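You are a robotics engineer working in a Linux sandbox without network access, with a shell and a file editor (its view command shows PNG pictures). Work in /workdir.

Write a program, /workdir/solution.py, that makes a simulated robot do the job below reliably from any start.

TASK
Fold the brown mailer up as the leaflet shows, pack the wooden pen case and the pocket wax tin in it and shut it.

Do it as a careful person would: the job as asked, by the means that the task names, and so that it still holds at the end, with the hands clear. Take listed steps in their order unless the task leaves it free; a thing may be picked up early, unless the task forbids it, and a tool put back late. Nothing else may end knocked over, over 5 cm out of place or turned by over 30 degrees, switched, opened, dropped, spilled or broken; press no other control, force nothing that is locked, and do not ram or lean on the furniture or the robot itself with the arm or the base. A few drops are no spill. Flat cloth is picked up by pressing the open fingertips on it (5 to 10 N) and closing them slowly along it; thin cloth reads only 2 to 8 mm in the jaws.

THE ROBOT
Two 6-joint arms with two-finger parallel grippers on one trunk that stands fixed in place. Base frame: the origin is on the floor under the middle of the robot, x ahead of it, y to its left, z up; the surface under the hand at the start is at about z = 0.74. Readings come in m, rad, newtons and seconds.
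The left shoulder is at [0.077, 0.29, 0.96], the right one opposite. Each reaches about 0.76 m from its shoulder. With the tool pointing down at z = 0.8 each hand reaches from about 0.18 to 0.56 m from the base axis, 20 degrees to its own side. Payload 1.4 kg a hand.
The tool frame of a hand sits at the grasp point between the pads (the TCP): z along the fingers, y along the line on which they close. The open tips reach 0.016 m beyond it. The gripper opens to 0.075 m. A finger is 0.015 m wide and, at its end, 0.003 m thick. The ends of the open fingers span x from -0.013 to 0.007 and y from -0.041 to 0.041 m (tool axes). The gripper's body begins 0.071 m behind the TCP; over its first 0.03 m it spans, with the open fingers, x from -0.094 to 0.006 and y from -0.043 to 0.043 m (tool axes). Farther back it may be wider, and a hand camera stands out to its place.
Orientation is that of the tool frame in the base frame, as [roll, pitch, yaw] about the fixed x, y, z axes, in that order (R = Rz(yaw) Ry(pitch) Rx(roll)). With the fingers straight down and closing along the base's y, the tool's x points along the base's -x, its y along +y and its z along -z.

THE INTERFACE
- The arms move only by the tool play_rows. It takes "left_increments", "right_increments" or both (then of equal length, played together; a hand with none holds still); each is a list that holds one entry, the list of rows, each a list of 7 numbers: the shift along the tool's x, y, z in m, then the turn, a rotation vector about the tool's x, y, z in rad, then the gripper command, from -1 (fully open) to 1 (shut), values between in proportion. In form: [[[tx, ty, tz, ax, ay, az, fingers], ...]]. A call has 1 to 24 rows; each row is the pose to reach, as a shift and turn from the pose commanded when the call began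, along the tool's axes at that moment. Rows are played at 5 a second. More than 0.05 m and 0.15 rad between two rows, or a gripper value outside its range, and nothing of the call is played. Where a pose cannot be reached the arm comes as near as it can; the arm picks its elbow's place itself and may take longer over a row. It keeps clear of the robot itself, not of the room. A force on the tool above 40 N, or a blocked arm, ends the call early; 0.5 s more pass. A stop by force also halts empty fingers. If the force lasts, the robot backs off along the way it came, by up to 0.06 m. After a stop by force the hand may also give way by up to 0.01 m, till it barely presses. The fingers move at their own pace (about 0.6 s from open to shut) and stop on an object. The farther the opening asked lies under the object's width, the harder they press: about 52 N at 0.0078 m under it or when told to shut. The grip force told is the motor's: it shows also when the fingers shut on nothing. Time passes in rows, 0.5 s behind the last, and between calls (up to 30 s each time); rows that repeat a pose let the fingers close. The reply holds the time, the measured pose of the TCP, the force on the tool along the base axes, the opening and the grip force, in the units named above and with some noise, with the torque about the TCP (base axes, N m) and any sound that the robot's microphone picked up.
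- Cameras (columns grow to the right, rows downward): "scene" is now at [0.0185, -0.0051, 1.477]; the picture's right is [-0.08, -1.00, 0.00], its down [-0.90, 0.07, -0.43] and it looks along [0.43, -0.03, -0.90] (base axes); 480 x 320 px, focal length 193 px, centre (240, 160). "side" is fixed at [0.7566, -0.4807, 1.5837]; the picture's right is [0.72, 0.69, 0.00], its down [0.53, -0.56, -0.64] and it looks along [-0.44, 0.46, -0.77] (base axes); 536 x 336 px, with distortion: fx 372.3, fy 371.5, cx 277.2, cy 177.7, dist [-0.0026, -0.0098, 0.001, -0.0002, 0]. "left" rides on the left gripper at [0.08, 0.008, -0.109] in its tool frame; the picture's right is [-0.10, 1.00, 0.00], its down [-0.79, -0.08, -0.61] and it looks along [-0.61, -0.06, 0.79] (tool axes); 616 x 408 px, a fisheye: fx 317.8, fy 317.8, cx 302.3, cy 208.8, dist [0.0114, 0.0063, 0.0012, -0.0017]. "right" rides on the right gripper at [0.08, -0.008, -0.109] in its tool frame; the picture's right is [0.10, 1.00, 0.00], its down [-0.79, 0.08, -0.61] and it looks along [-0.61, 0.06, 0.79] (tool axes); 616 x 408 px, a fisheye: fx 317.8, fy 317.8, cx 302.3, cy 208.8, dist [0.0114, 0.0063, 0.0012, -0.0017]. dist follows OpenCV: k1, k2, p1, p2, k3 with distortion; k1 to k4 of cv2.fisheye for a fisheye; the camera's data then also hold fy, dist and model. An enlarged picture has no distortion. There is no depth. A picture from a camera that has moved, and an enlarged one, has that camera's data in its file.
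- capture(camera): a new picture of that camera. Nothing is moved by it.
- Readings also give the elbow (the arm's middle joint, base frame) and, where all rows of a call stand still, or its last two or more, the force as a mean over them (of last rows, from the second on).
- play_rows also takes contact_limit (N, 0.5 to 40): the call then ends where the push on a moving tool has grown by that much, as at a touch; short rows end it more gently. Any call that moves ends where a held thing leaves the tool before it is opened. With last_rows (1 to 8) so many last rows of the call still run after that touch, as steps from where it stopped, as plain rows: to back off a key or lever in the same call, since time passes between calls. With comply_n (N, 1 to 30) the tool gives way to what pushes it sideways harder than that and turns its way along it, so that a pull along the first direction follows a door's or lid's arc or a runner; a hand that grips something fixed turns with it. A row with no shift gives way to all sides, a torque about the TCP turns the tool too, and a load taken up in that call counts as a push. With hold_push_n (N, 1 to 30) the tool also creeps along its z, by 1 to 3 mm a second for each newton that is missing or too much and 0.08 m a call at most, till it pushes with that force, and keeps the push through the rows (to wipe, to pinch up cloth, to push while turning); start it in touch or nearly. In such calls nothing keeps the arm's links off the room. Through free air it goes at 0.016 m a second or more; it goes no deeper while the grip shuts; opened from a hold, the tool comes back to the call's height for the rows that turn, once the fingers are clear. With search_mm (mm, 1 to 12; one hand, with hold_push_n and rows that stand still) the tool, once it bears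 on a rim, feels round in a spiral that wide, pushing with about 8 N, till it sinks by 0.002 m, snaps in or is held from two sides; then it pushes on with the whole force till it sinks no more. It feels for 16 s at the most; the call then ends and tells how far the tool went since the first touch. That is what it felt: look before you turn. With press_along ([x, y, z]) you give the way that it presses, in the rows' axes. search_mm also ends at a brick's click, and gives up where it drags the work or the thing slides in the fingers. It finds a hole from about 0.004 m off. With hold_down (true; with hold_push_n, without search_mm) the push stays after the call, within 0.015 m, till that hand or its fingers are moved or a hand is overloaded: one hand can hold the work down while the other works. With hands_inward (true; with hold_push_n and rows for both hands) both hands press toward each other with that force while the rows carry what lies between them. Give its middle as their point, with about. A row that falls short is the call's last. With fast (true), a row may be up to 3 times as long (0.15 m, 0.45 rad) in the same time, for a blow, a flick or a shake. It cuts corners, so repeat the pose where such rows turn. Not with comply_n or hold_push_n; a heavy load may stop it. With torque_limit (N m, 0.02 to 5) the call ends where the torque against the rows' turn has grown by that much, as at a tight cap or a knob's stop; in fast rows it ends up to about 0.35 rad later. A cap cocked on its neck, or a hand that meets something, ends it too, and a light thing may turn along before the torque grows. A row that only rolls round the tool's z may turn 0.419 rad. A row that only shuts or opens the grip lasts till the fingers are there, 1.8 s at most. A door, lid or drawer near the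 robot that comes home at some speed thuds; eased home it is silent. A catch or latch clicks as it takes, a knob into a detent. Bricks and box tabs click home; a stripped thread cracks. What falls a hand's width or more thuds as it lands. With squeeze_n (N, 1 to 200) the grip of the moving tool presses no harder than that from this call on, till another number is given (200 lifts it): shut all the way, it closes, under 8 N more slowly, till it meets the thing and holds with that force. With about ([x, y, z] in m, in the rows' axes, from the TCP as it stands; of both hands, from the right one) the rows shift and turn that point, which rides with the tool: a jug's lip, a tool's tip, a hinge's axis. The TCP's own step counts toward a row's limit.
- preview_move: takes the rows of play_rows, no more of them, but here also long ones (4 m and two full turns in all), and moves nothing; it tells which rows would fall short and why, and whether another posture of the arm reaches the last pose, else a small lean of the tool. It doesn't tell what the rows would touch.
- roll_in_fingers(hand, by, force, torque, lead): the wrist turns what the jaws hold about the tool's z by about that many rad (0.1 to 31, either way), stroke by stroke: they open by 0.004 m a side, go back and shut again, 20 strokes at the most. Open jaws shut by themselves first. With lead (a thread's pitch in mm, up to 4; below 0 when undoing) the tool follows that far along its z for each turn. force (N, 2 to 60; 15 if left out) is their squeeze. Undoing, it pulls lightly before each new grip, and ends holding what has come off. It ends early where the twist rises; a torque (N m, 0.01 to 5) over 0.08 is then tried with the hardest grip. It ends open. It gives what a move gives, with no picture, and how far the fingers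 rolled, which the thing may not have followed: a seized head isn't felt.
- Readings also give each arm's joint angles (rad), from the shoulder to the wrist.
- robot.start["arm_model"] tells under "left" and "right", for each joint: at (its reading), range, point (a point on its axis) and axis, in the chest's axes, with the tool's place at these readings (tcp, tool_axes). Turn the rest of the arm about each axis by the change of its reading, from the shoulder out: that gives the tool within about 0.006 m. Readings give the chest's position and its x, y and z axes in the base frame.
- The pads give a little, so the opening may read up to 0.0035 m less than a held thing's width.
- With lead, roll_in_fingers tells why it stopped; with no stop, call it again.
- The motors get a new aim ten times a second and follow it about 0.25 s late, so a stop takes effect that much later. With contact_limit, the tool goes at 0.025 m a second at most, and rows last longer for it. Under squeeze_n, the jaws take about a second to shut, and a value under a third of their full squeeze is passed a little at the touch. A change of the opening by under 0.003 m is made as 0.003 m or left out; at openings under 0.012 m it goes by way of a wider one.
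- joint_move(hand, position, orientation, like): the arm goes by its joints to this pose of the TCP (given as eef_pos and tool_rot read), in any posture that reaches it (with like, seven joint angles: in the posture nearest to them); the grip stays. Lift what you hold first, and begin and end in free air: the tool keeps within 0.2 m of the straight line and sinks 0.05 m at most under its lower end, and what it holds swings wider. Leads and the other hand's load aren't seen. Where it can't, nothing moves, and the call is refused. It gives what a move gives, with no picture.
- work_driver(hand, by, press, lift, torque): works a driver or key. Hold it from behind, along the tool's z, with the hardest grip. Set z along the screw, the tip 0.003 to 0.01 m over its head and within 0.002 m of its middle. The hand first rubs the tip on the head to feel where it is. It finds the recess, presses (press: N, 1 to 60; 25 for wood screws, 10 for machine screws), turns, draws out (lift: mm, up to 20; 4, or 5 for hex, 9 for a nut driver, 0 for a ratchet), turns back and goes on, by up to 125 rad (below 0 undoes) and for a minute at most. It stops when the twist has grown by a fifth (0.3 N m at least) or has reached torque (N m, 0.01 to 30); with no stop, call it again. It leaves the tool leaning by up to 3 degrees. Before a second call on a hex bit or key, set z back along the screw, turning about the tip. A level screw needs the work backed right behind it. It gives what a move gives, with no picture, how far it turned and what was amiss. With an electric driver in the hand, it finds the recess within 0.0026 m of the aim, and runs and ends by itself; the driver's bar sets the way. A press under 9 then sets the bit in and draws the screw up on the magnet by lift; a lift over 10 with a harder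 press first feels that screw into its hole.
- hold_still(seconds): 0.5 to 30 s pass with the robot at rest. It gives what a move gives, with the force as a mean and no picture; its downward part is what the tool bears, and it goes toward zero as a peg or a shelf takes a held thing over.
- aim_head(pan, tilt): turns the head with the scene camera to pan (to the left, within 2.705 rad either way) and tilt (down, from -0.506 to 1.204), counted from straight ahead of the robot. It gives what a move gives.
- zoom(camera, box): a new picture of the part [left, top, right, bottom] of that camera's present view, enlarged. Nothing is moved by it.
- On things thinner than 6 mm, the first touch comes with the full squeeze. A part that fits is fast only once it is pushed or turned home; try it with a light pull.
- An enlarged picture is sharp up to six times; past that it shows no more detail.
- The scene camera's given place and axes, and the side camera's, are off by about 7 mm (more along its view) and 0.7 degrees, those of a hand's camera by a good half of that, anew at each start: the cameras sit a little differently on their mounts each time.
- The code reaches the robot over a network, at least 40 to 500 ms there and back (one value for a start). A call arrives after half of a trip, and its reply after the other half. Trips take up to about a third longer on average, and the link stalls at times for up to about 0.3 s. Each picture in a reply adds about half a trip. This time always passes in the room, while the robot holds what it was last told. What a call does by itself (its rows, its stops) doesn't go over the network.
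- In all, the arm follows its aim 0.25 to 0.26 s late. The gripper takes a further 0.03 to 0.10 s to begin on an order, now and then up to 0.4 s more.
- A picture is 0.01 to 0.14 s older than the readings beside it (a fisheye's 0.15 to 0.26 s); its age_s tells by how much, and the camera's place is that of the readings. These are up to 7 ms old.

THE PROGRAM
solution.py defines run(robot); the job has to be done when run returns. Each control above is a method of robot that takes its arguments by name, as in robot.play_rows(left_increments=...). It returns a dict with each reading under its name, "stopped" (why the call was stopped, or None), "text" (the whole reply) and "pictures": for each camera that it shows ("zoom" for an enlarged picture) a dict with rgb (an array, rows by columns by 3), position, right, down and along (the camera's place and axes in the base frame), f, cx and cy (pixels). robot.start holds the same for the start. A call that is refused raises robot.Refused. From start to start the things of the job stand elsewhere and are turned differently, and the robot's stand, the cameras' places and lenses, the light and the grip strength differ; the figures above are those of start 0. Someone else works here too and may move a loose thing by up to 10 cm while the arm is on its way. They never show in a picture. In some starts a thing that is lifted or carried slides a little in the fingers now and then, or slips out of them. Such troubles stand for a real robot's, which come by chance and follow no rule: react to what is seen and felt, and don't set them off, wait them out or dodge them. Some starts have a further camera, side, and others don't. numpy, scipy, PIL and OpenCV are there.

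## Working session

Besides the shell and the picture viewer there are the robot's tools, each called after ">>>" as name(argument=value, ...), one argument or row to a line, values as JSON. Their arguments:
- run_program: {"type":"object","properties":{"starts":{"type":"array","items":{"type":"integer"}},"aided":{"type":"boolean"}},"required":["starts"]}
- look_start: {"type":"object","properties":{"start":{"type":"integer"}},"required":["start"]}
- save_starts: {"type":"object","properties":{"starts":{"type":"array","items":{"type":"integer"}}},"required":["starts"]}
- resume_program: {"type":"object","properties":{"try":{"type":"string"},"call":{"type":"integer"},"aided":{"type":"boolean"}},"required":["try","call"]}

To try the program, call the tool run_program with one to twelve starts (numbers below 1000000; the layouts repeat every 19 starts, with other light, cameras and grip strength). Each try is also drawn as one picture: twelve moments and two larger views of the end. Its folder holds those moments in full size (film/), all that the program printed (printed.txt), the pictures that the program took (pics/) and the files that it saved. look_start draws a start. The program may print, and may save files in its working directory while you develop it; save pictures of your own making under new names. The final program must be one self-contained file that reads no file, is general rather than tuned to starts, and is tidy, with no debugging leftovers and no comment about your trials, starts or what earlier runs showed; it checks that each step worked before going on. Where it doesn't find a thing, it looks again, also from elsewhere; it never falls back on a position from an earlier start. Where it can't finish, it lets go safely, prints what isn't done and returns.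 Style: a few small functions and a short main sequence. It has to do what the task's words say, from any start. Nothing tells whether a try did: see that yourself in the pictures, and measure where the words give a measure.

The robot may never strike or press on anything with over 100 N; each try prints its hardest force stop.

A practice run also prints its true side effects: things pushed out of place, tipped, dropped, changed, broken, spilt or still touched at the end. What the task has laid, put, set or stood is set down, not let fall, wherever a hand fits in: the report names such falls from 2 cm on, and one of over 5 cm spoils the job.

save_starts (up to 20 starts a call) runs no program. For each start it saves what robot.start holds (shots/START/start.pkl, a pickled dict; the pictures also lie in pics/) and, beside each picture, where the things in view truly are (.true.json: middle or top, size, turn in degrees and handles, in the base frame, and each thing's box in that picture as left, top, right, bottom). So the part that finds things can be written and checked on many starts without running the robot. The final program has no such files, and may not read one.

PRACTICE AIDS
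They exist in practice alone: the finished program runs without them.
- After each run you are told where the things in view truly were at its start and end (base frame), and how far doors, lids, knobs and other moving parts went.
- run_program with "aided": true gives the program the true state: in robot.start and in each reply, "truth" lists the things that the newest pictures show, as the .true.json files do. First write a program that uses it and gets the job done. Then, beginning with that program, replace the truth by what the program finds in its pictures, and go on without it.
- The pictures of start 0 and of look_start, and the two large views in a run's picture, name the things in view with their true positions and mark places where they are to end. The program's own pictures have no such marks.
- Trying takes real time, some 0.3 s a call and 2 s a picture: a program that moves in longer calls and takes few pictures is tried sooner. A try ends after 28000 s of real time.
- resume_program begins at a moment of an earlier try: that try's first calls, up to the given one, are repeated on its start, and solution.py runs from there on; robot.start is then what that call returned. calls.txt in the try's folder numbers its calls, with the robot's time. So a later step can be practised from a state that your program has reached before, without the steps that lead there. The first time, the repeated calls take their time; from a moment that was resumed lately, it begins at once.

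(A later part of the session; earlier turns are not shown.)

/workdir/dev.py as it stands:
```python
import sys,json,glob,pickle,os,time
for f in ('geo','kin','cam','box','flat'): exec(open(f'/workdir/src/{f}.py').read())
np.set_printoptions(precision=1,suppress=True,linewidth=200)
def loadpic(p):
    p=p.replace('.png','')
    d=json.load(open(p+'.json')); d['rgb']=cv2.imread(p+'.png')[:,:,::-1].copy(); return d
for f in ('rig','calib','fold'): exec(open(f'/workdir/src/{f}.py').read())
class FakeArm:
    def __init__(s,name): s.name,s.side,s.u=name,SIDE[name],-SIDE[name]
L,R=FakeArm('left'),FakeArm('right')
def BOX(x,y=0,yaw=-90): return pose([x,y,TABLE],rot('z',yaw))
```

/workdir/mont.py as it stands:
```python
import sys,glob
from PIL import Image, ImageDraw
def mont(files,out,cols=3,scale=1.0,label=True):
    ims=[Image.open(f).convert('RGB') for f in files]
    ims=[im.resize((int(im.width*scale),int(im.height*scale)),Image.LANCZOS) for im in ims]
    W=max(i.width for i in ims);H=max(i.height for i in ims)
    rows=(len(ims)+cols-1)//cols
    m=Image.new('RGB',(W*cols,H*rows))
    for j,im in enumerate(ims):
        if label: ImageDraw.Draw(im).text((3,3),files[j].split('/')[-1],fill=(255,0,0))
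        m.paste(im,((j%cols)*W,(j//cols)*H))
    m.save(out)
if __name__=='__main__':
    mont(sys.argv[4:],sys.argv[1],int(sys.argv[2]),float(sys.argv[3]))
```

```bash
cd /workdir && ls runs | tail -8; ls runs/062_start3; sed -n '/## turning the mailer/,/## the left ears/p' runs/062_start3/out.txt | cut -c1-170; sed -n '/## packing the pen/,$p' runs/062_start3/out.txt | cut -c1-170
```

```text
057_start1
058_start1
059_start1
060_start2
060_start3
060_start9
061_start3
062_start3
calls.txt
film
film.png
log.pkl
out.txt
pics
printed.txt
solution.py
state_125.pkl
state_141.pkl
state_158.pkl
state_183.pkl
state_193.pkl
state_201.pkl
state_209.pkl
state_236.pkl
state_260.pkl
state_272.pkl
state_308.pkl
state_320.pkl
state_363.pkl
state_401.pkl
state_431.pkl
state_458.pkl
state_486.pkl
state_504.pkl
state_529.pkl
state_535.pkl
state_end.pkl
## turning the mailer call 183 t=324
186 gripped r 31,-57,31 e 1,0,-4 F 3,5,1 w0 g0 back=108 lid=-7 box-45,-153,-26
189 carried r -1,101,34 e 0,0,-1 F -4,-5,-2 w0 g0 back=82 lid=-8 box-45,-153,-26
193 LOOK  box-226,-26,-113
## turning the mailer call 193 t=347
196 gripped l 29,-59,35 e -1,-1,0 F 1,0,4 w2 g30 back=78 front=90 box+2,+1,-1
197 carried l -35,197,36 e 3,0,1 F 4,-1,4 w2 g30  box-91,+164,+93
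201 LOOK front~86 box+0,-2,-1
## turning the mailer call 201 t=367
204 gripped l -31,-55,35 e -1,3,0 F 0,-1,2 w2 g50 back=76 front=89 box+0,+2,-1
205 carried l 26,-44,37 e -1,1,2 F -1,0,2 w2 g30  box+32,+23,+21 tilt1
209 LOOK front~86 box-2,+3,+1
## the left ears call 209 t=385
## packing the pen case call 363 t=690
373 round r 434,1,8 e 0,-2,-1 F 2,4,-2 w75 g0  box+0,+0,+0
374 gripped r 434,1,9 e 0,-1,-1 F 3,4,1 w36 g29  box+0,+0,+0
in hand 3,2,3 tilt 0
378 over r -1,7,89 e 1,-1,1 F 3,-7,-2 w36 g29 back=89 box+0,+0,+0
in hand 3,4,2 tilt 1
382 KEYS {'the right forearm leant on something, up to 5 N': ''}
385 down r -3,7,15 e -1,-1,2 F 1,-1,4 w36 g30  box+1,+3,+1 tilt4
394 pushed r 1,15,10 e 1,0,0 F 5,-6,2 w0 g38 lid~-14 box+0,+7,+0
399 LOOK lid~-12 tuck~17 box+1,+7,+0
pen case 440,4,743 in box -6,27,3 -179
401 LOOK  box+0,+0,+0
tin 421,436,740 in box -439,21,0 -77
## packing the tin call 401 t=742
411 round l -441,25,10 e 0,1,2 F -3,5,-1 w75 g0  box+0,+0,+0
412 gripped l -441,25,10 e -1,2,2 F -3,5,0 w49 g30  box+0,+0,+0
in hand 1,0,-1 tilt 0
416 over l 0,-14,85 e 0,-5,-1 F -4,-5,-1 w49 g30  box+0,+0,+0
in hand 1,2,-4 tilt 2
424 down l 2,-11,21 e 2,-2,10 F 1,-2,18 w49 g30  box+0,+0,+0
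425 KEYS {'stops so far': '1, the hardest at 52 N'}
425 STOPPED stopped in row 1 (left hand): the force on the tool passed its limit at 52 N (the readings are from after the stop); the commanded pose is now the measured on
TROUBLE stopped in row 1 (left hand): the force on the tool passed its limit at 52 N (the readings are from after the stop); the commanded pose is now the measured one
431 LOOK  box+1,-0,+0
tin 404,-6,753 in box 2,-9,13 -126
## the tuck call 431 t=782
438 clamp r 97,-19,33 e 0,1,-2 F 1,2,8 w9 g32 ro=90 box+0,+0,+1
444 pinched l -55,78,200 e 0,-3,-4 F -3,-3,0 w2 g26 tuck=40 box+0,+1,+0
448 folded l -55,119,148 e 0,5,4 F -3,-5,4 w2 g25 back=85 lid=-43 tuck=120 box+0,+1,+0
450 back l -55,79,191 e 0,4,3 F -1,0,-1 w2 g26 back=89 lid=-20 tuck=67 box+0,+1,+0
458 LOOK ri=99 box-1,+1,+0
## the left wing call 458 t=838
464 hold r 44,-19,2 e 3,-1,-4 F 1,-1,22 w0 g38  box+0,+0,+0
469 pinched l -116,70,118 e 4,-7,1 F -4,-2,5 w2 g50 lw=10 box+0,+2,-1
470 KEYS {'the right forearm leant on something, up to 9 N': ''}
470 turned l -85,46,127 e -1,1,1 F -5,-3,0 w2 g30 lid=-16 tuck=65 lw=99 box-1,+1,+1
473 open l -106,49,124 e -1,1,-1 F 1,1,3 w40 g0 lw=57 box-1,+1,+1
478 before l -124,84,115 e 0,2,2 F 4,-7,1 w62 g0 lid~-18 box-1,+1,+1
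479 swept l -56,68,113 e -4,0,-1 F -2,-6,2 w16 g0 lid=-15 lw=164 box-1,+1,+1
480 pinched l -55,67,113 e -3,-1,-1 F -4,-4,4 w7 g25 lid=-12 lw=172 box-1,+1,+0
482 out l -101,67,118 e 0,0,1 F 4,-6,1 w62 g0 lw=82 box-1,+1,+0
486 LOOK lid~-23 box-1,+1,+0
## the left wing call 486 t=899
492 hold r 44,-18,3 e 2,0,-4 F 0,-2,20 w0 g39  box+0,+0,+0
496 before l -110,72,115 e 0,-5,-3 F 0,0,3 w62 g0  box+0,+0,+0
497 swept l -56,72,113 e -4,-2,0 F -2,-6,3 w14 g1 lid=-16 lw=170 box+0,+0,+0
498 pinched l -55,69,113 e -3,-6,0 F -4,-5,4 w7 g36 lid=-12 lw=172 box+0,+1,+0
500 out l -103,76,121 e -1,1,2 F 2,-7,1 w62 g0 lid=-21 lw=103 box+0,+1,+0
504 LOOK  box+0,+1,+0
## the right wing call 504 t=942
509 hold l -42,-20,4 e 0,-2,-2 F -1,-2,24 w0 g37  box+0,+0,+0
513 pinched r 117,70,119 e -3,-10,3 F 2,-2,5 w2 g30 rw=11 box+0,+1,+1
514 KEYS {'the left forearm leant on something, up to 6 N': ''}
514 turned r 86,45,126 e 2,-1,0 F 5,-4,1 w2 g30 rw=99 lid=-15 box+2,-0,-1
517 open r 107,50,127 e 1,2,2 F 0,-1,3 w40 g0 rw=57 box+2,-0,-1
521 before r 124,83,113 e 0,0,1 F 0,1,1 w62 g0 lid~-18 box+2,-0,-1
522 swept r 57,68,111 e 4,-1,-2 F 3,0,1 w16 g1 rw=166 lid=-16 box+2,-0,-1
523 pinched r 56,66,112 e 3,-3,-2 F 4,-3,4 w7 g23 rw=172 lid=-12 box+2,-0,-1
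525 out r 102,67,119 e 0,-1,2 F -4,-7,1 w59 g0 rw=98 box+2,-0,-1
529 LOOK lid~-23 box+2,-0,-1
## shutting the lid call 529 t=1000
530 !! right hand out of reach, approached as far as the arm can: row 16 (row 16: joint 3, 4 at its end (1 is at the shoulder); short by 0.009 m and 0.035 rad)
TROUBLE a pose was out of reach
535 LOOK  box+0,+0,+0
## shutting the lid call 535 t=1010
541 over r 25,7,131 e 7,-3,-1 F -4,6,5 w50 g6 back=91 lid=23 tuck=115 box+0,+2,+0
542 bent r 25,-31,79 e 6,-3,-7 F 0,-1,5 w38 g5 lid=70 box+0,+2,+0
543 open r 16,-28,100 e -2,21,9 F 3,-4,5 w71 g7 lid=51 tuck=86 box-5,+7,+0
544 STOPPED stopped in row 4 (right hand): the held thing left the tool; the commanded pose is now the measured one
546 home r 18,-51,64 e -1,4,2 F 2,1,15 w70 g1 lid=84 tuck=65 box-2,+3,+0
548 away r 20,-50,133 e 1,5,1 F 1,1,-3 w69 g0 lid=53 tuck=60 box-2,+2,+0
550 LOOK  box-2,+2,+0
UNFINISHED shutting the lid
rbe=90 rw=98 back~91 ro=90 rt=80 lid~53 ri=99 rfe=90 tuck~60 front~91 li=100 lbe=90 lfe=90 lt=80 lo=90 lw=103 box+0,+0,+0
STATE end call 550
```

```bash
cd /workdir && cat chk.py; sed -n '/## the front wall/,/## turning the mailer/p' runs/062_start3/out.txt | cut -c1-170; cat runs/059*/out.txt | cut -c1-170
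```

```text
"""Offline clearance checks: hand model (fingertip frame, mm) against the panels, the table and the platform."""
exec(open('/workdir/dev.py').read())
from scipy.spatial import ConvexHull
SECT=[(0,-5,2.5),(-25,-26,7.5),(-55,-56,17),(-73,-94,24),(-87,-94,27)]
def boxpts(x,y,z): return np.array([(a,b,c) for a in x for b in y for c in z],float)
def hand_pieces(w):
    P={}
    for s in (1,-1):
        sec=[boxpts((x,7),(s*w/2,s*(w/2+t)),(z,)) for z,x,t in SECT]
        P['tip%+d'%s]=np.vstack(sec[:2]); P['mid%+d'%s]=np.vstack(sec[1:3]); P['base%+d'%s]=np.vstack(sec[2:])
    P['rail']=boxpts((-94,6),(-48,48),(-87,-117))
    P['wrist']=np.array([(-44+33*np.cos(a),33*np.sin(a),z) for a in np.arange(12)*np.pi/6 for z in (-117,-215)])
    P['cam']=apply(pose([80,0,-125],rot('y',-38)),boxpts((-21,21),(-21,21),(-24,2)))
    P['stalk']=boxpts((-10,75),(-12,12),(-135,-160))
    return P
_H={}
def hulls(w):
    w=round(w)
    if w not in _H: _H[w]={k:(v,np.unique(ConvexHull(v).equations.round(5),axis=0)) for k,v in hand_pieces(w).items()}
    return _H[w]
def fill(poly,step=3):
    poly=np.array(poly,np.float32); out=[]
    for a,b in zip(poly,np.roll(poly,-1,0)): out+=[a+(b-a)*u for u in np.linspace(0,1,int(np.linalg.norm(b-a)/2)+2)]
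    lo,hi=poly.min(0),poly.max(0)
    out+=[(x,y) for x in np.arange(lo[0],hi[0],step) for y in np.arange(lo[1],hi[1],step) if cv2.pointPolygonTest(poly,(float(x),float(y)),False)>0]
    return np.c_[np.array(out),np.full(len(out),1.5)]
PP={k:fill(v[3]) for k,v in PANELS.items()}
def sh(n): return ''.join(w[0] for w in n.split()) if ' ' in n else n
def clear(T,w,angles,box=None):
    """{(panel, piece): clearance}; T is the hand pose in the mailer's frame."""
    out={}; H=hulls(w)
    for n,P in PP.items():
        Q=apply(inv(T)@folded(n,angles),P)
        for k,(v,E) in H.items(): out[sh(n),k]=(Q@E[:,:3].T+E[:,3]).max(1).min()-1.5
    for k,(v,E) in H.items():
        out['table',k]=apply(T,v)[:,2].min()
        if box is not None:
            W=apply(box@T,v); out['platform',k]=np.max([W[:,0]-160,W[:,2]-890,865-W[:,2]],0).min()
    return out
def report(arm,seq,box,lim=8,skip=(),tag=''):
    """seq: (T, width, angles) triples. Prints the least reach margin and the clearances under lim."""
    worst={}; m=[]
    for i,(T,w,a) in enumerate(seq):
        m.append(min(margin(arm.side,b@T) for b in (box if isinstance(box,list) else [box])))
        for (p,k),d in clear(T,w,a,box[0] if isinstance(box,list) else box).items():
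            if (p,k[:3]) in skip or (p,) in skip or k[:3] in skip: continue
            if d<worst.get(p,(lim,))[0]: worst[p]=(d,k,i)
    print(tag,'m%.2f@%d'%(min(m),np.argmin(m)),' '.join('%s:%s%+.0f@%d'%(p,k,d,i) for p,(d,k,i) in worst.items()))
def around(x,y=0,dx=20,dy=30,da=5): return [BOX(x+a,y+b,-90+c) for a in (-dx,dx) for b in (-dy,dy) for c in (-da,da)]
def at(p,R,tip=(0,0,0)): return pose(p,R)@pose(-np.array(tip,float))
def which(arm,T):
    q=joints(arm.side,T); m=np.minimum(q-Q_LOW,Q_HIGH-q); m[2]=min(m[2],q[2]-.3); return 'j%d%s'%(m.argmin()+1,'-' if q[m.argmin()]<(Q_LOW+Q_HIGH)[m.argmin()]/2 else '+')
def report(arm,seq,box,lim=8,skip=(),tag=''):
    worst={}; m=[]; box=box if isinstance(box,list) else [box]
    for i,(T,w,a) in enumerate(seq):
        m.append(min((margin(arm.side,b@T),i,which(arm,b@T)) for b in box))
        for (p,k),d in clear(T,w,a,box[0]).items():
            if (p,k[:3]) in skip or p in skip or k[:3] in skip: continue
            if d<worst.get(p,(lim,))[0]: worst[p]=(d,k,i)
    print(tag,'m%.2f@%d%s'%min(m),' '.join('%s:%s%+.0f@%d'%(p,k,d,i) for p,(d,k,i) in worst.items()))
def outer_tip(Rr,w,direction): return np.array([0,w/2*np.sign(Rr[:,1]@direction),0])
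## the front wall call 141 t=221
145 hold r -40,39,0 e -1,3,-4 F -1,1,22 w0 g39  box-1,+0,+1
147 under l -67,-104,3 e 3,-4,-3 F -2,-4,-4 w0 g38 front=18 box-1,+0,+1
149 bend 9 141 l -64,-21,31 e 6,1,0 F 1,-6,12 w0 g38 rfe=-16 front=142 lfe=-16 box-1,+0,-0
150 bend 13 144 l -64,-20,29 e 6,2,-2 F 1,-6,13 w0 g38 rfe=-22 front=145 lfe=-22 box-1,+0,-0
151 bend 15 146 l -64,-19,27 e 6,3,-3 F -2,-6,14 w0 g38 rfe=-28 front=147 lfe=-28 box-1,+0,-0
153 dwell l -64,-19,30 e 6,3,0 F 3,-4,4 w0 g38 rfe=-26 front=145 lfe=-26 box-1,+0,-0
154 out l -71,-88,33 e -1,-1,-4 F 4,1,1 w0 g38 rfe=-12 front=86 lfe=-12 box-1,+0,-0
158 LOOK  box-0,-2,-0
## the back wall call 158 t=265
163 hold l -86,-15,0 e -1,-2,-4 F 1,1,24 w0 g38 front=74 box+0,+0,-0
168 under r -24,264,4 e 1,2,-2 F -4,4,-4 w0 g39  box+0,+0,-0
169 lifted r -21,12,134 e 4,0,-2 F 6,6,0 w0 g38 back=105 lid=8 box+0,+0,-0
171 under r -22,98,23 e 3,1,-2 F 3,2,3 w0 g39 back=48 lid=1 box+0,+0,-0
173 bend 9 134 r -18,26,34 e 7,4,3 F 4,10,11 w0 g38 back=135 lid=-10 lw=-6 box+0,+0,-0
174 bend 26 144 r -16,21,27 e 9,0,-3 F -2,13,22 w0 g38 rbe=-11 back=141 lid=-22 lbe=-11 box+0,+0,-1
175 bend 26 147 r -16,20,26 e 9,-2,-4 F -1,13,21 w0 g39 rbe=-20 back=144 lid=-27 lbe=-20 lw=-3 box+0,+0,-1
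177 dwell r -18,21,30 e 7,-1,0 F 1,8,8 w0 g39 lid=-25 box-0,-1,-1
178 out r -24,87,36 e 1,0,0 F -1,-1,2 w0 g39 rbe=-9 back=82 lid=-11 lbe=-9 lw=-1 box-0,-1,-1
183 LOOK  box-0,-1,-1
## turning the mailer call 183 t=324
483 hold l -31,-12,23 e -2,0,-1 F -2,-2,23 w0 g42  box+0,+0,-0
486 before r 117,80,118 e 1,1,1 F 0,-1,-3 w63 g0  box+0,+1,-0
487 wing r 90,72,122 e -4,0,3 F 4,8,-3 w60 g0 rw=92 box+0,+1,-0
488 wing r 76,70,123 e -5,-1,3 F 4,6,-2 w60 g1 lid=-20 rw=112 box+0,+1,-0
489 wing r 65,69,121 e -4,-1,2 F 3,7,-2 w48 g0 rw=128 box+0,+1,-0
490 wing r 58,70,119 e -1,-1,3 F 4,7,-2 w33 g0 rw=145 box+0,+1,-0
491 wing r 56,73,116 e 3,0,4 F 3,-1,4 w15 g1 lid=-17 rw=169 box+0,+1,-0
492 pinched r 56,69,117 e 3,-5,4 F 3,-3,5 w7 g24 lid=-11 rw=172 box+0,+1,-0
493 dwell r 56,68,117 e 3,-5,4 F 3,-3,4 w7 g24  box+0,+1,-0
494 out r 58,71,116 e 2,-1,1 F -2,-3,-2 w28 g1 lid=-17 rw=152 box+0,+1,-0
495 out r 62,71,120 e -1,0,3 F -2,-4,0 w42 g0 lid=-20 rw=136 box+0,+1,-0
496 out r 72,70,121 e -1,-1,2 F -3,-8,1 w53 g0 rw=121 box+0,+1,-0
497 out r 83,72,122 e 0,1,2 F -3,-8,1 w60 g0 rw=106 box+0,+1,-0
498 out r 94,74,122 e 0,2,3 F -4,-8,1 w60 g0 rw=103 box+0,+1,-0
499 out r 105,77,121 e 0,2,2 F -3,-6,1 w60 g0  box+0,+1,-0
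500 away r 156,82,132 e 2,6,1 F -3,-8,1 w60 g0  box+0,+1,-0
ri=95 li=87 rfe~90 rt=84 lt=92 lfe~90 ro=90 lo=90 rbe=90 lbe=90 front=90 back~89 lid~-20 lw=90 rw=102 tuck=56 box+0,+0,-0
STATE wings call 504
508 over r 21,112,228 e 2,1,0 F 5,-10,-5 w70 g0 tuck=60 box+0,+0,-0
510 over r 20,84,198 e 1,1,-4 F -4,9,2 w70 g0 lid=-10 tuck=77 box+0,+0,-0
511 over r 20,53,179 e 1,1,-2 F 0,-1,4 w70 g0 back=91 lid=4 tuck=88 box+0,+0,-0
512 over r 21,21,149 e 3,-7,-7 F -3,5,4 w64 g1 lid=21 tuck=106 box+0,+0,-0
513 over r 25,8,129 e 7,-2,-2 F -3,5,6 w51 g5 lid=24 tuck=116 box+1,+4,+1
514 bent r 25,-11,121 e 6,-4,-3 F -2,4,2 w39 g10 lid=40 box+1,+3,+1
515 STOPPED stopped in row 3 (right hand): the held thing left the tool; the commanded pose is now the measured one
517 bent r 24,-19,109 e 6,-3,-3 F -2,5,2 w37 g6 lid=50 box+1,+4,+1
518 bent r 25,-26,96 e 6,-3,-4 F -2,3,2 w37 g5 lid=60 box+1,+4,+1
519 bent r 25,-31,80 e 6,-3,-6 F 1,-1,5 w37 g3 lid=70 tuck=114 box+0,+5,+1
520 open r 18,-29,84 e -1,7,-1 F 3,-2,1 w50 g2 lid=65 tuck=104 box-1,+7,+1
521 open r 15,-39,88 e -4,10,-3 F 3,-3,2 w71 g1  box-1,+4,-0
522 down r 14,-48,73 e -5,4,-5 F 0,1,4 w70 g0 lid=78 tuck=99 box-1,+2,-0
523 down r 14,-50,57 e -5,5,-4 F 0,3,4 w70 g1 lid=91 tuck=89 box-1,+2,-0
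524 home r 14,-51,56 e -4,4,-6 F -1,3,9 w71 g1  box-1,+2,-0
525 home r 14,-52,55 e -4,3,-7 F 1,1,15 w70 g1  box-1,+2,-0
527 away r 19,-52,133 e 1,3,2 F 0,1,-2 w70 g0  box-1,+2,-0
ri=95 li=87 rfe~90 rt=84 lt=92 lfe~90 ro=90 lo=90 rbe=90 lbe=90 front=89 back~91 lid~91 lw=90 rw=102 tuck=88 box+0,+0,-0
ri=95 li=87 rfe~90 rt=84 lt=92 lfe~90 ro=90 lo=90 rbe=90 lbe=90 front=89 back~91 lid~91 lw=90 rw=102 tuck=88 box+0,+0,-0
STATE end call 529
```

```bash
cd /workdir && ls runs/062_start3/film runs/062_start3/pics | head -70; cat runs/062_start3/printed.txt | head; sed -n '/## the left side wall/,/## packing the pen/p' runs/062_start3/out.txt | cut -c1-170
```

```text
runs/062_start3/film:
00_129s.png
01_164s.png
02_191s.png
03_226s.png
04_288s.png
05_372s.png
06_464s.png
07_575s.png
08_691s.png
09_742s.png
10_868s.png
11_1054s.png

runs/062_start3/pics:
150_zoom.json
150_zoom.png
151_scene.json
151_scene.png
152_zoom.json
152_zoom.png
153_scene.json
153_scene.png
154_zoom.json
154_zoom.png
172_zoom.json
172_zoom.png
192_zoom.json
192_zoom.png
220_zoom.json
220_zoom.png
231_zoom.json
231_zoom.png
240_zoom.json
240_zoom.png
249_zoom.json
249_zoom.png
279_zoom.json
279_zoom.png
305_zoom.json
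305_zoom.png
318_zoom.json
318_zoom.png
356_zoom.json
356_zoom.png
369_zoom.json
369_zoom.png
412_zoom.json
412_zoom.png
413_scene.json
413_scene.png
414_zoom.json
414_zoom.png
419_right.json
419_right.png
428_right.json
428_right.png
430_right.json
430_right.png
450_scene.json
450_scene.png
451_zoom.json
451_zoom.png
452_scene.json
452_scene.png
453_zoom.json
453_zoom.png
458_left.json
458_left.png
467_left.json
## the left side wall call 272 t=532
278 hold r 46,-2,2 e 5,-2,-5 F 0,-2,23 w0 g38  box+0,+0,+0
283 upright l -126,67,130 e -1,2,2 F 1,-6,-1 w0 g38 back=92 lid=-7 lw=6 box+0,+0,+0
289 under l -214,-2,4 e -1,-3,-2 F -3,4,-4 w0 g38 back=83 lw~1 box+0,+0,+0
291 over l -83,-1,57 e 4,-2,-7 F 1,-2,3 w70 g1 li=27 lbe=90 lfe=90 lt=76 lo=90 box+0,+0,+0
292 down l -85,-1,11 e 3,-2,-4 F 1,0,3 w36 g1 back=84 li=64 lt=89 box+0,+0,+0
293 low l -85,-3,6 e 2,-3,-5 F -1,1,4 w31 g1 li=68 box+0,+0,+0
295 pinched l -97,-1,9 e 1,-1,-2 F 3,4,0 w8 g50 li=105 lt=75 box+0,+0,+0
298 light l -97,0,20 e 0,0,1 F 0,-1,0 w9 g29  box+0,+0,+0
299 press l -98,-2,17 e 0,-2,-2 F 1,0,18 w9 g29  box+0,+0,+0
300 press l -98,-3,17 e -1,-3,-2 F 0,-1,21 w9 g29  box+0,+0,+0
301 press l -99,-6,14 e -2,-6,-5 F 1,-2,26 w9 g29 li=103 lt=77 box+0,+0,+0
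302 press l -100,-7,10 e -3,-7,-9 F 0,-1,30 w9 g30 li=102 lt=79 box+0,+0,+0
303 !! heard: click, click
305 away l -99,7,143 e -2,7,4 F 0,0,-2 w35 g0 back=88 li=100 box+0,+0,+0
308 LOOK  box+0,+0,+0
## lifting the right side call 308 t=599
312 tipped r 71,-57,67 e 8,1,2 F -1,2,6 w2 g50 ro=34 lid=-9 front=90 box+34,+1,-1 tilt34
318 rocked r 28,-53,158 e -2,5,0 F 1,1,-3 w40 g0 ro~14 box+1,+3,+0
320 LOOK  box+1,+3,+0
## the right side wall call 320 t=623
327 clamp l -95,-21,32 e 2,-1,-3 F -2,2,7 w9 g32  box+1,-0,+0
332 under r 212,-4,4 e -1,-5,-2 F 4,4,-3 w0 g37  box+1,-0,+0
334 over r 88,-4,55 e 2,-5,-9 F 2,-1,4 w70 g0 rbe=89 ro=87 rt=95 ri=12 box+1,-0,+0
335 down r 88,0,12 e 0,-1,-3 F -1,0,5 w34 g1 ro=89 rt=98 ri=58 box+1,-0,+0
336 low r 87,-3,6 e 0,-3,-5 F 0,0,5 w31 g0 ri=61 box+0,+0,+0
337 STOPPED stopped in row 1 (right hand): the held thing left the tool; the commanded pose is now the measured one
340 pinched r 98,0,9 e 1,0,-2 F -4,5,0 w8 g50 rt=69 ri=111 box+0,+0,+1
343 light r 100,-2,18 e 2,-2,-1 F 0,0,0 w9 g34 rt=72 ri=109 box+1,-0,+1
344 press r 100,-4,14 e 3,-4,-5 F -3,2,12 w8 g33  box+1,-1,+1
345 press r 99,-5,13 e 2,-5,-6 F -1,2,16 w9 g33  box+1,-1,+1
346 press r 101,-7,10 e 4,-7,-9 F -2,1,24 w9 g33  box+1,-1,+1
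347 press r 100,-8,9 e 3,-8,-10 F 0,1,27 w9 g34  box+1,-1,+1
351 light r 100,7,26 e 3,7,7 F 0,-1,-1 w9 g10 rt=77 ri=103 box+1,-0,+1
352 press r 99,4,22 e 1,4,3 F -1,2,13 w9 g11 rt=80 ri=100 box+1,-0,+1
353 !! heard: click, click
353 press r 100,3,18 e 3,3,-1 F -1,0,16 w10 g11  box+1,-0,+1
356 away r 102,4,141 e 4,4,2 F 0,0,-2 w35 g0  box+1,-0,+1
361 LOOK  box+5,+2,+1
363 LOOK  box+0,+0,+0
pen case 420,-435,740 in box 434,0,0 89
## packing the pen case call 363 t=690
```

View /workdir/runs/062_start3/film.png

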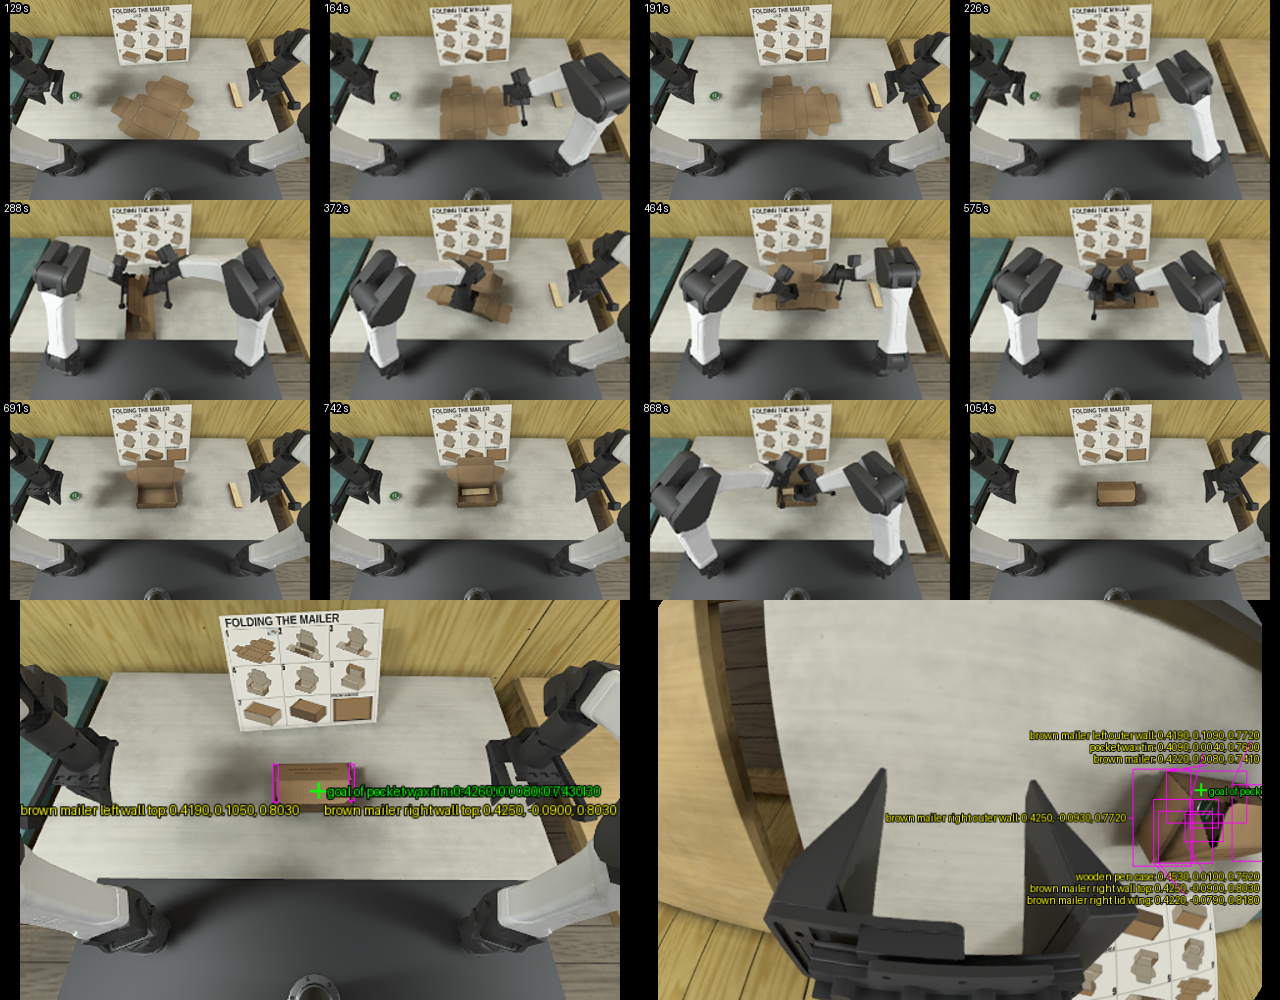

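```bash
cd /workdir && d=runs/062_start3/pics; ls $d/*zoom.png | tail -9; python3 mont.py my/a.png 3 1 $d/172_zoom.png $d/192_zoom.png $d/220_zoom.png $d/249_zoom.png $d/279_zoom.png $d/318_zoom.png $d/369_zoom.png $(ls $d/*zoom.png | tail -6 | sed -n '1p;4p')
```

```text
runs/062_start3/pics/451_zoom.png
runs/062_start3/pics/453_zoom.png
runs/062_start3/pics/484_zoom.png
runs/062_start3/pics/512_zoom.png
runs/062_start3/pics/541_zoom.png
runs/062_start3/pics/560_zoom.png
runs/062_start3/pics/586_zoom.png
runs/062_start3/pics/592_zoom.png
runs/062_start3/pics/608_zoom.png
```

View /workdir/my/a.png

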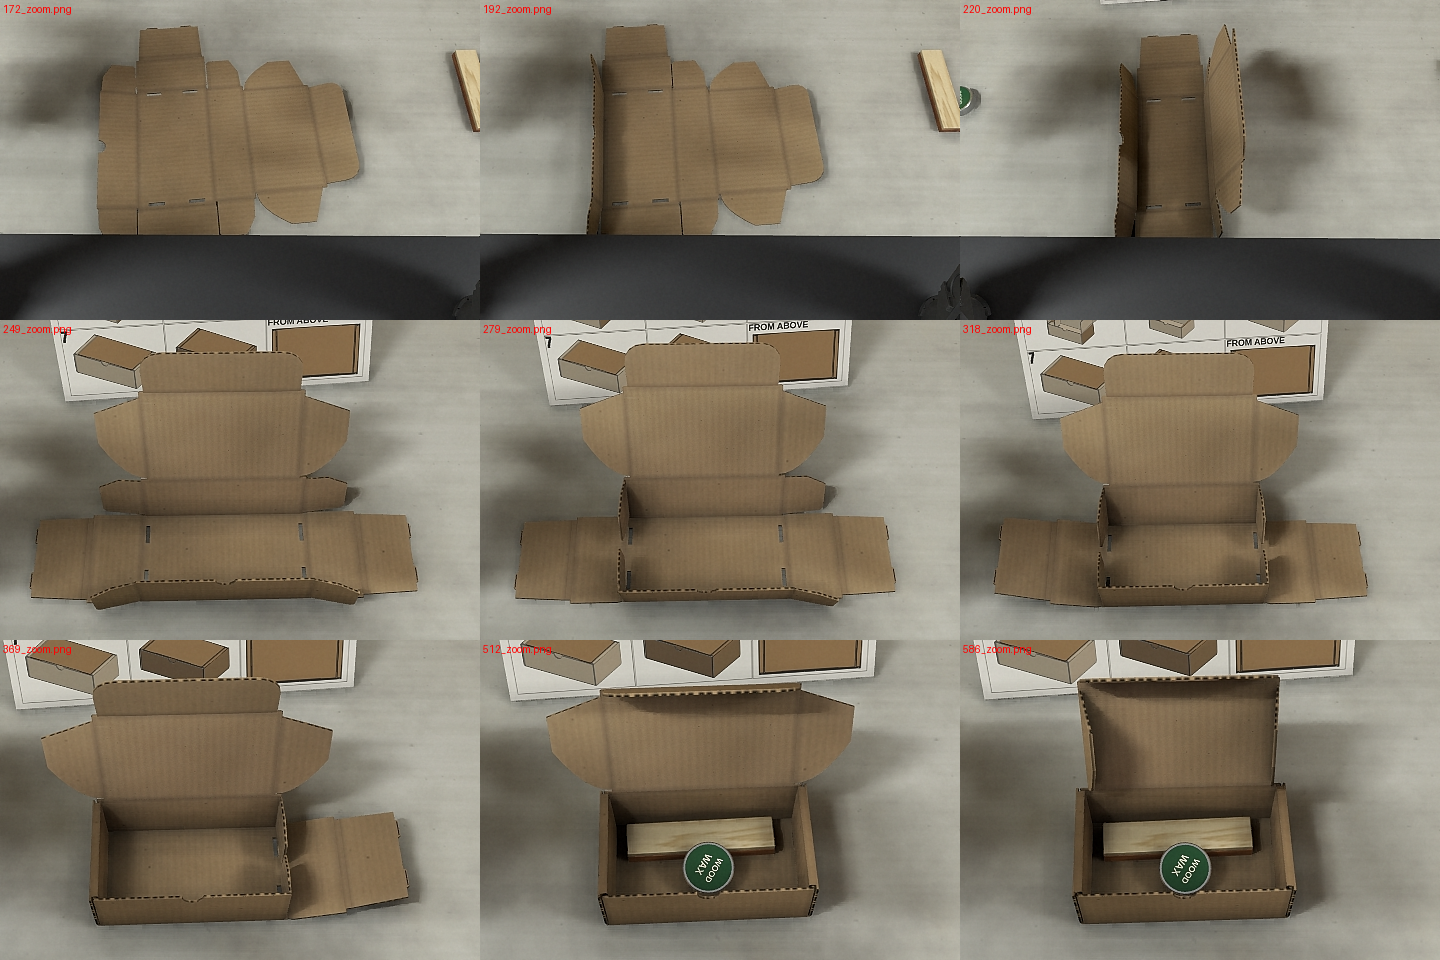

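```bash
cd /workdir && cat t6.py | head -50; head -c 1500 runs/062_start3/calls.txt; grep -n -A12 'def press_top\|def top_press' -r old/*/*.py old/*.py src/*.py 2>/dev/null | head -40
```

```text
exec(open('/workdir/dev.py').read())
ims=[]
for s in range(19):
    v=View(loadpic(f'shots/{s}/pics/000_scene'))
    rgb,P,seen=top_view(v,TABLE,4,x=(50,850),y=(-700,700))
    im=np.ascontiguousarray(rgb[::-1,::-1,::-1]).astype(np.uint8)
    px=lambda x,y:(int((700-y)/4),int((850-x)/4))
    cv2.circle(im,px(380,0),int(290/4),(0,0,255),1)
    for y in (-400,400): cv2.line(im,px(200,y),px(600,y),(255,0,0),1)
    for x in (200,600): cv2.line(im,px(x,-400),px(x,400),(255,0,0),1)
    cv2.putText(im,str(s),(5,15),0,0.5,(0,255,255),2)
    ims.append(im)
    th=json.load(open(f'shots/{s}/pics/000_scene.true.json'))['things']
    print(s,[(t['name'][-6:],[int(c*1000) for c in t['centre'][:2]],int(t['yaw'])) for t in th if 'centre' in t and 'now' not in t and 'inside' not in t['name']])
ims.append(ims[0]*0)
cv2.imwrite('my/a.png',np.vstack([np.hstack(ims[i:i+4]) for i in range(0,20,4)]))
1 2.0 s play_rows
2 2.9 s joint_move
3 5.3 s play_rows
4 6.2 s joint_move
5 7.6 s aim_head
6 7.8 s capture
7 10.7 s play_rows
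8 10.9 s capture
9 14.6 s play_rows
10 14.9 s capture
11 17.2 s play_rows
12 17.5 s capture
13 20.2 s play_rows
14 20.4 s capture
15 23.5 s play_rows
16 23.8 s capture
17 26.9 s play_rows
18 27.2 s capture
19 31.1 s play_rows
20 31.3 s capture
21 33.7 s play_rows
22 33.9 s capture
23 36.8 s play_rows
24 39.8 s play_rows
25 40.0 s capture
26 43.8 s play_rows
27 44.0 s capture
28 46.6 s play_rows
29 46.8 s capture
30 49.5 s play_rows
31 49.8 s capture
32 52.7 s play_rows
33 52.9 s capture
34 55.9 s play_rows
35 56.1 s capture
36 60.0 s play_rows
37 60.3 s capture
38 62.4 s play_rows
39 62.7 s capture
40 66.0 s play_rows
41 67.9 s capture
42 68.2 s zoom
43 71.1 s play_rows
44 72.3 s play_rows
45 73.5 s play_rows
46 74.6 s play_rows
47 74.9 s capture
48 76.2 s play_rows
49 77.5 s play_rows
50 78.7 s play_rows
51 79.8 s play_rows
52 82.4 s play_rows
53 83.6 s play_rows
54 85.6 s play_rows
55 86.6 s play_rows
56 87.8 s play_rows
57 88.9 s play_rows
58 90.1 s play_rows
59 91.4 s play_rows
60 92.6 s play_rows
61 94.1 s play_rows
62 95.3 s play_rows
63 97.0 s play_rows
64 97.3 s capture
65 97.7 s zoom
66 98.0 s capture
67 98.4 s zoom
68 102.7 s play_rows
69 103.8 s play_rows
70 105.2 s play_rows
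71 106.3 s play_rows
72 106.6 s capture
73 107.8 s play_rows
74 109.2 s play_rows
75 110.3 s play_rows
76 111.5 s play_rows
77 112.7 s play_rows
78 114.6 s play_rows
79
```

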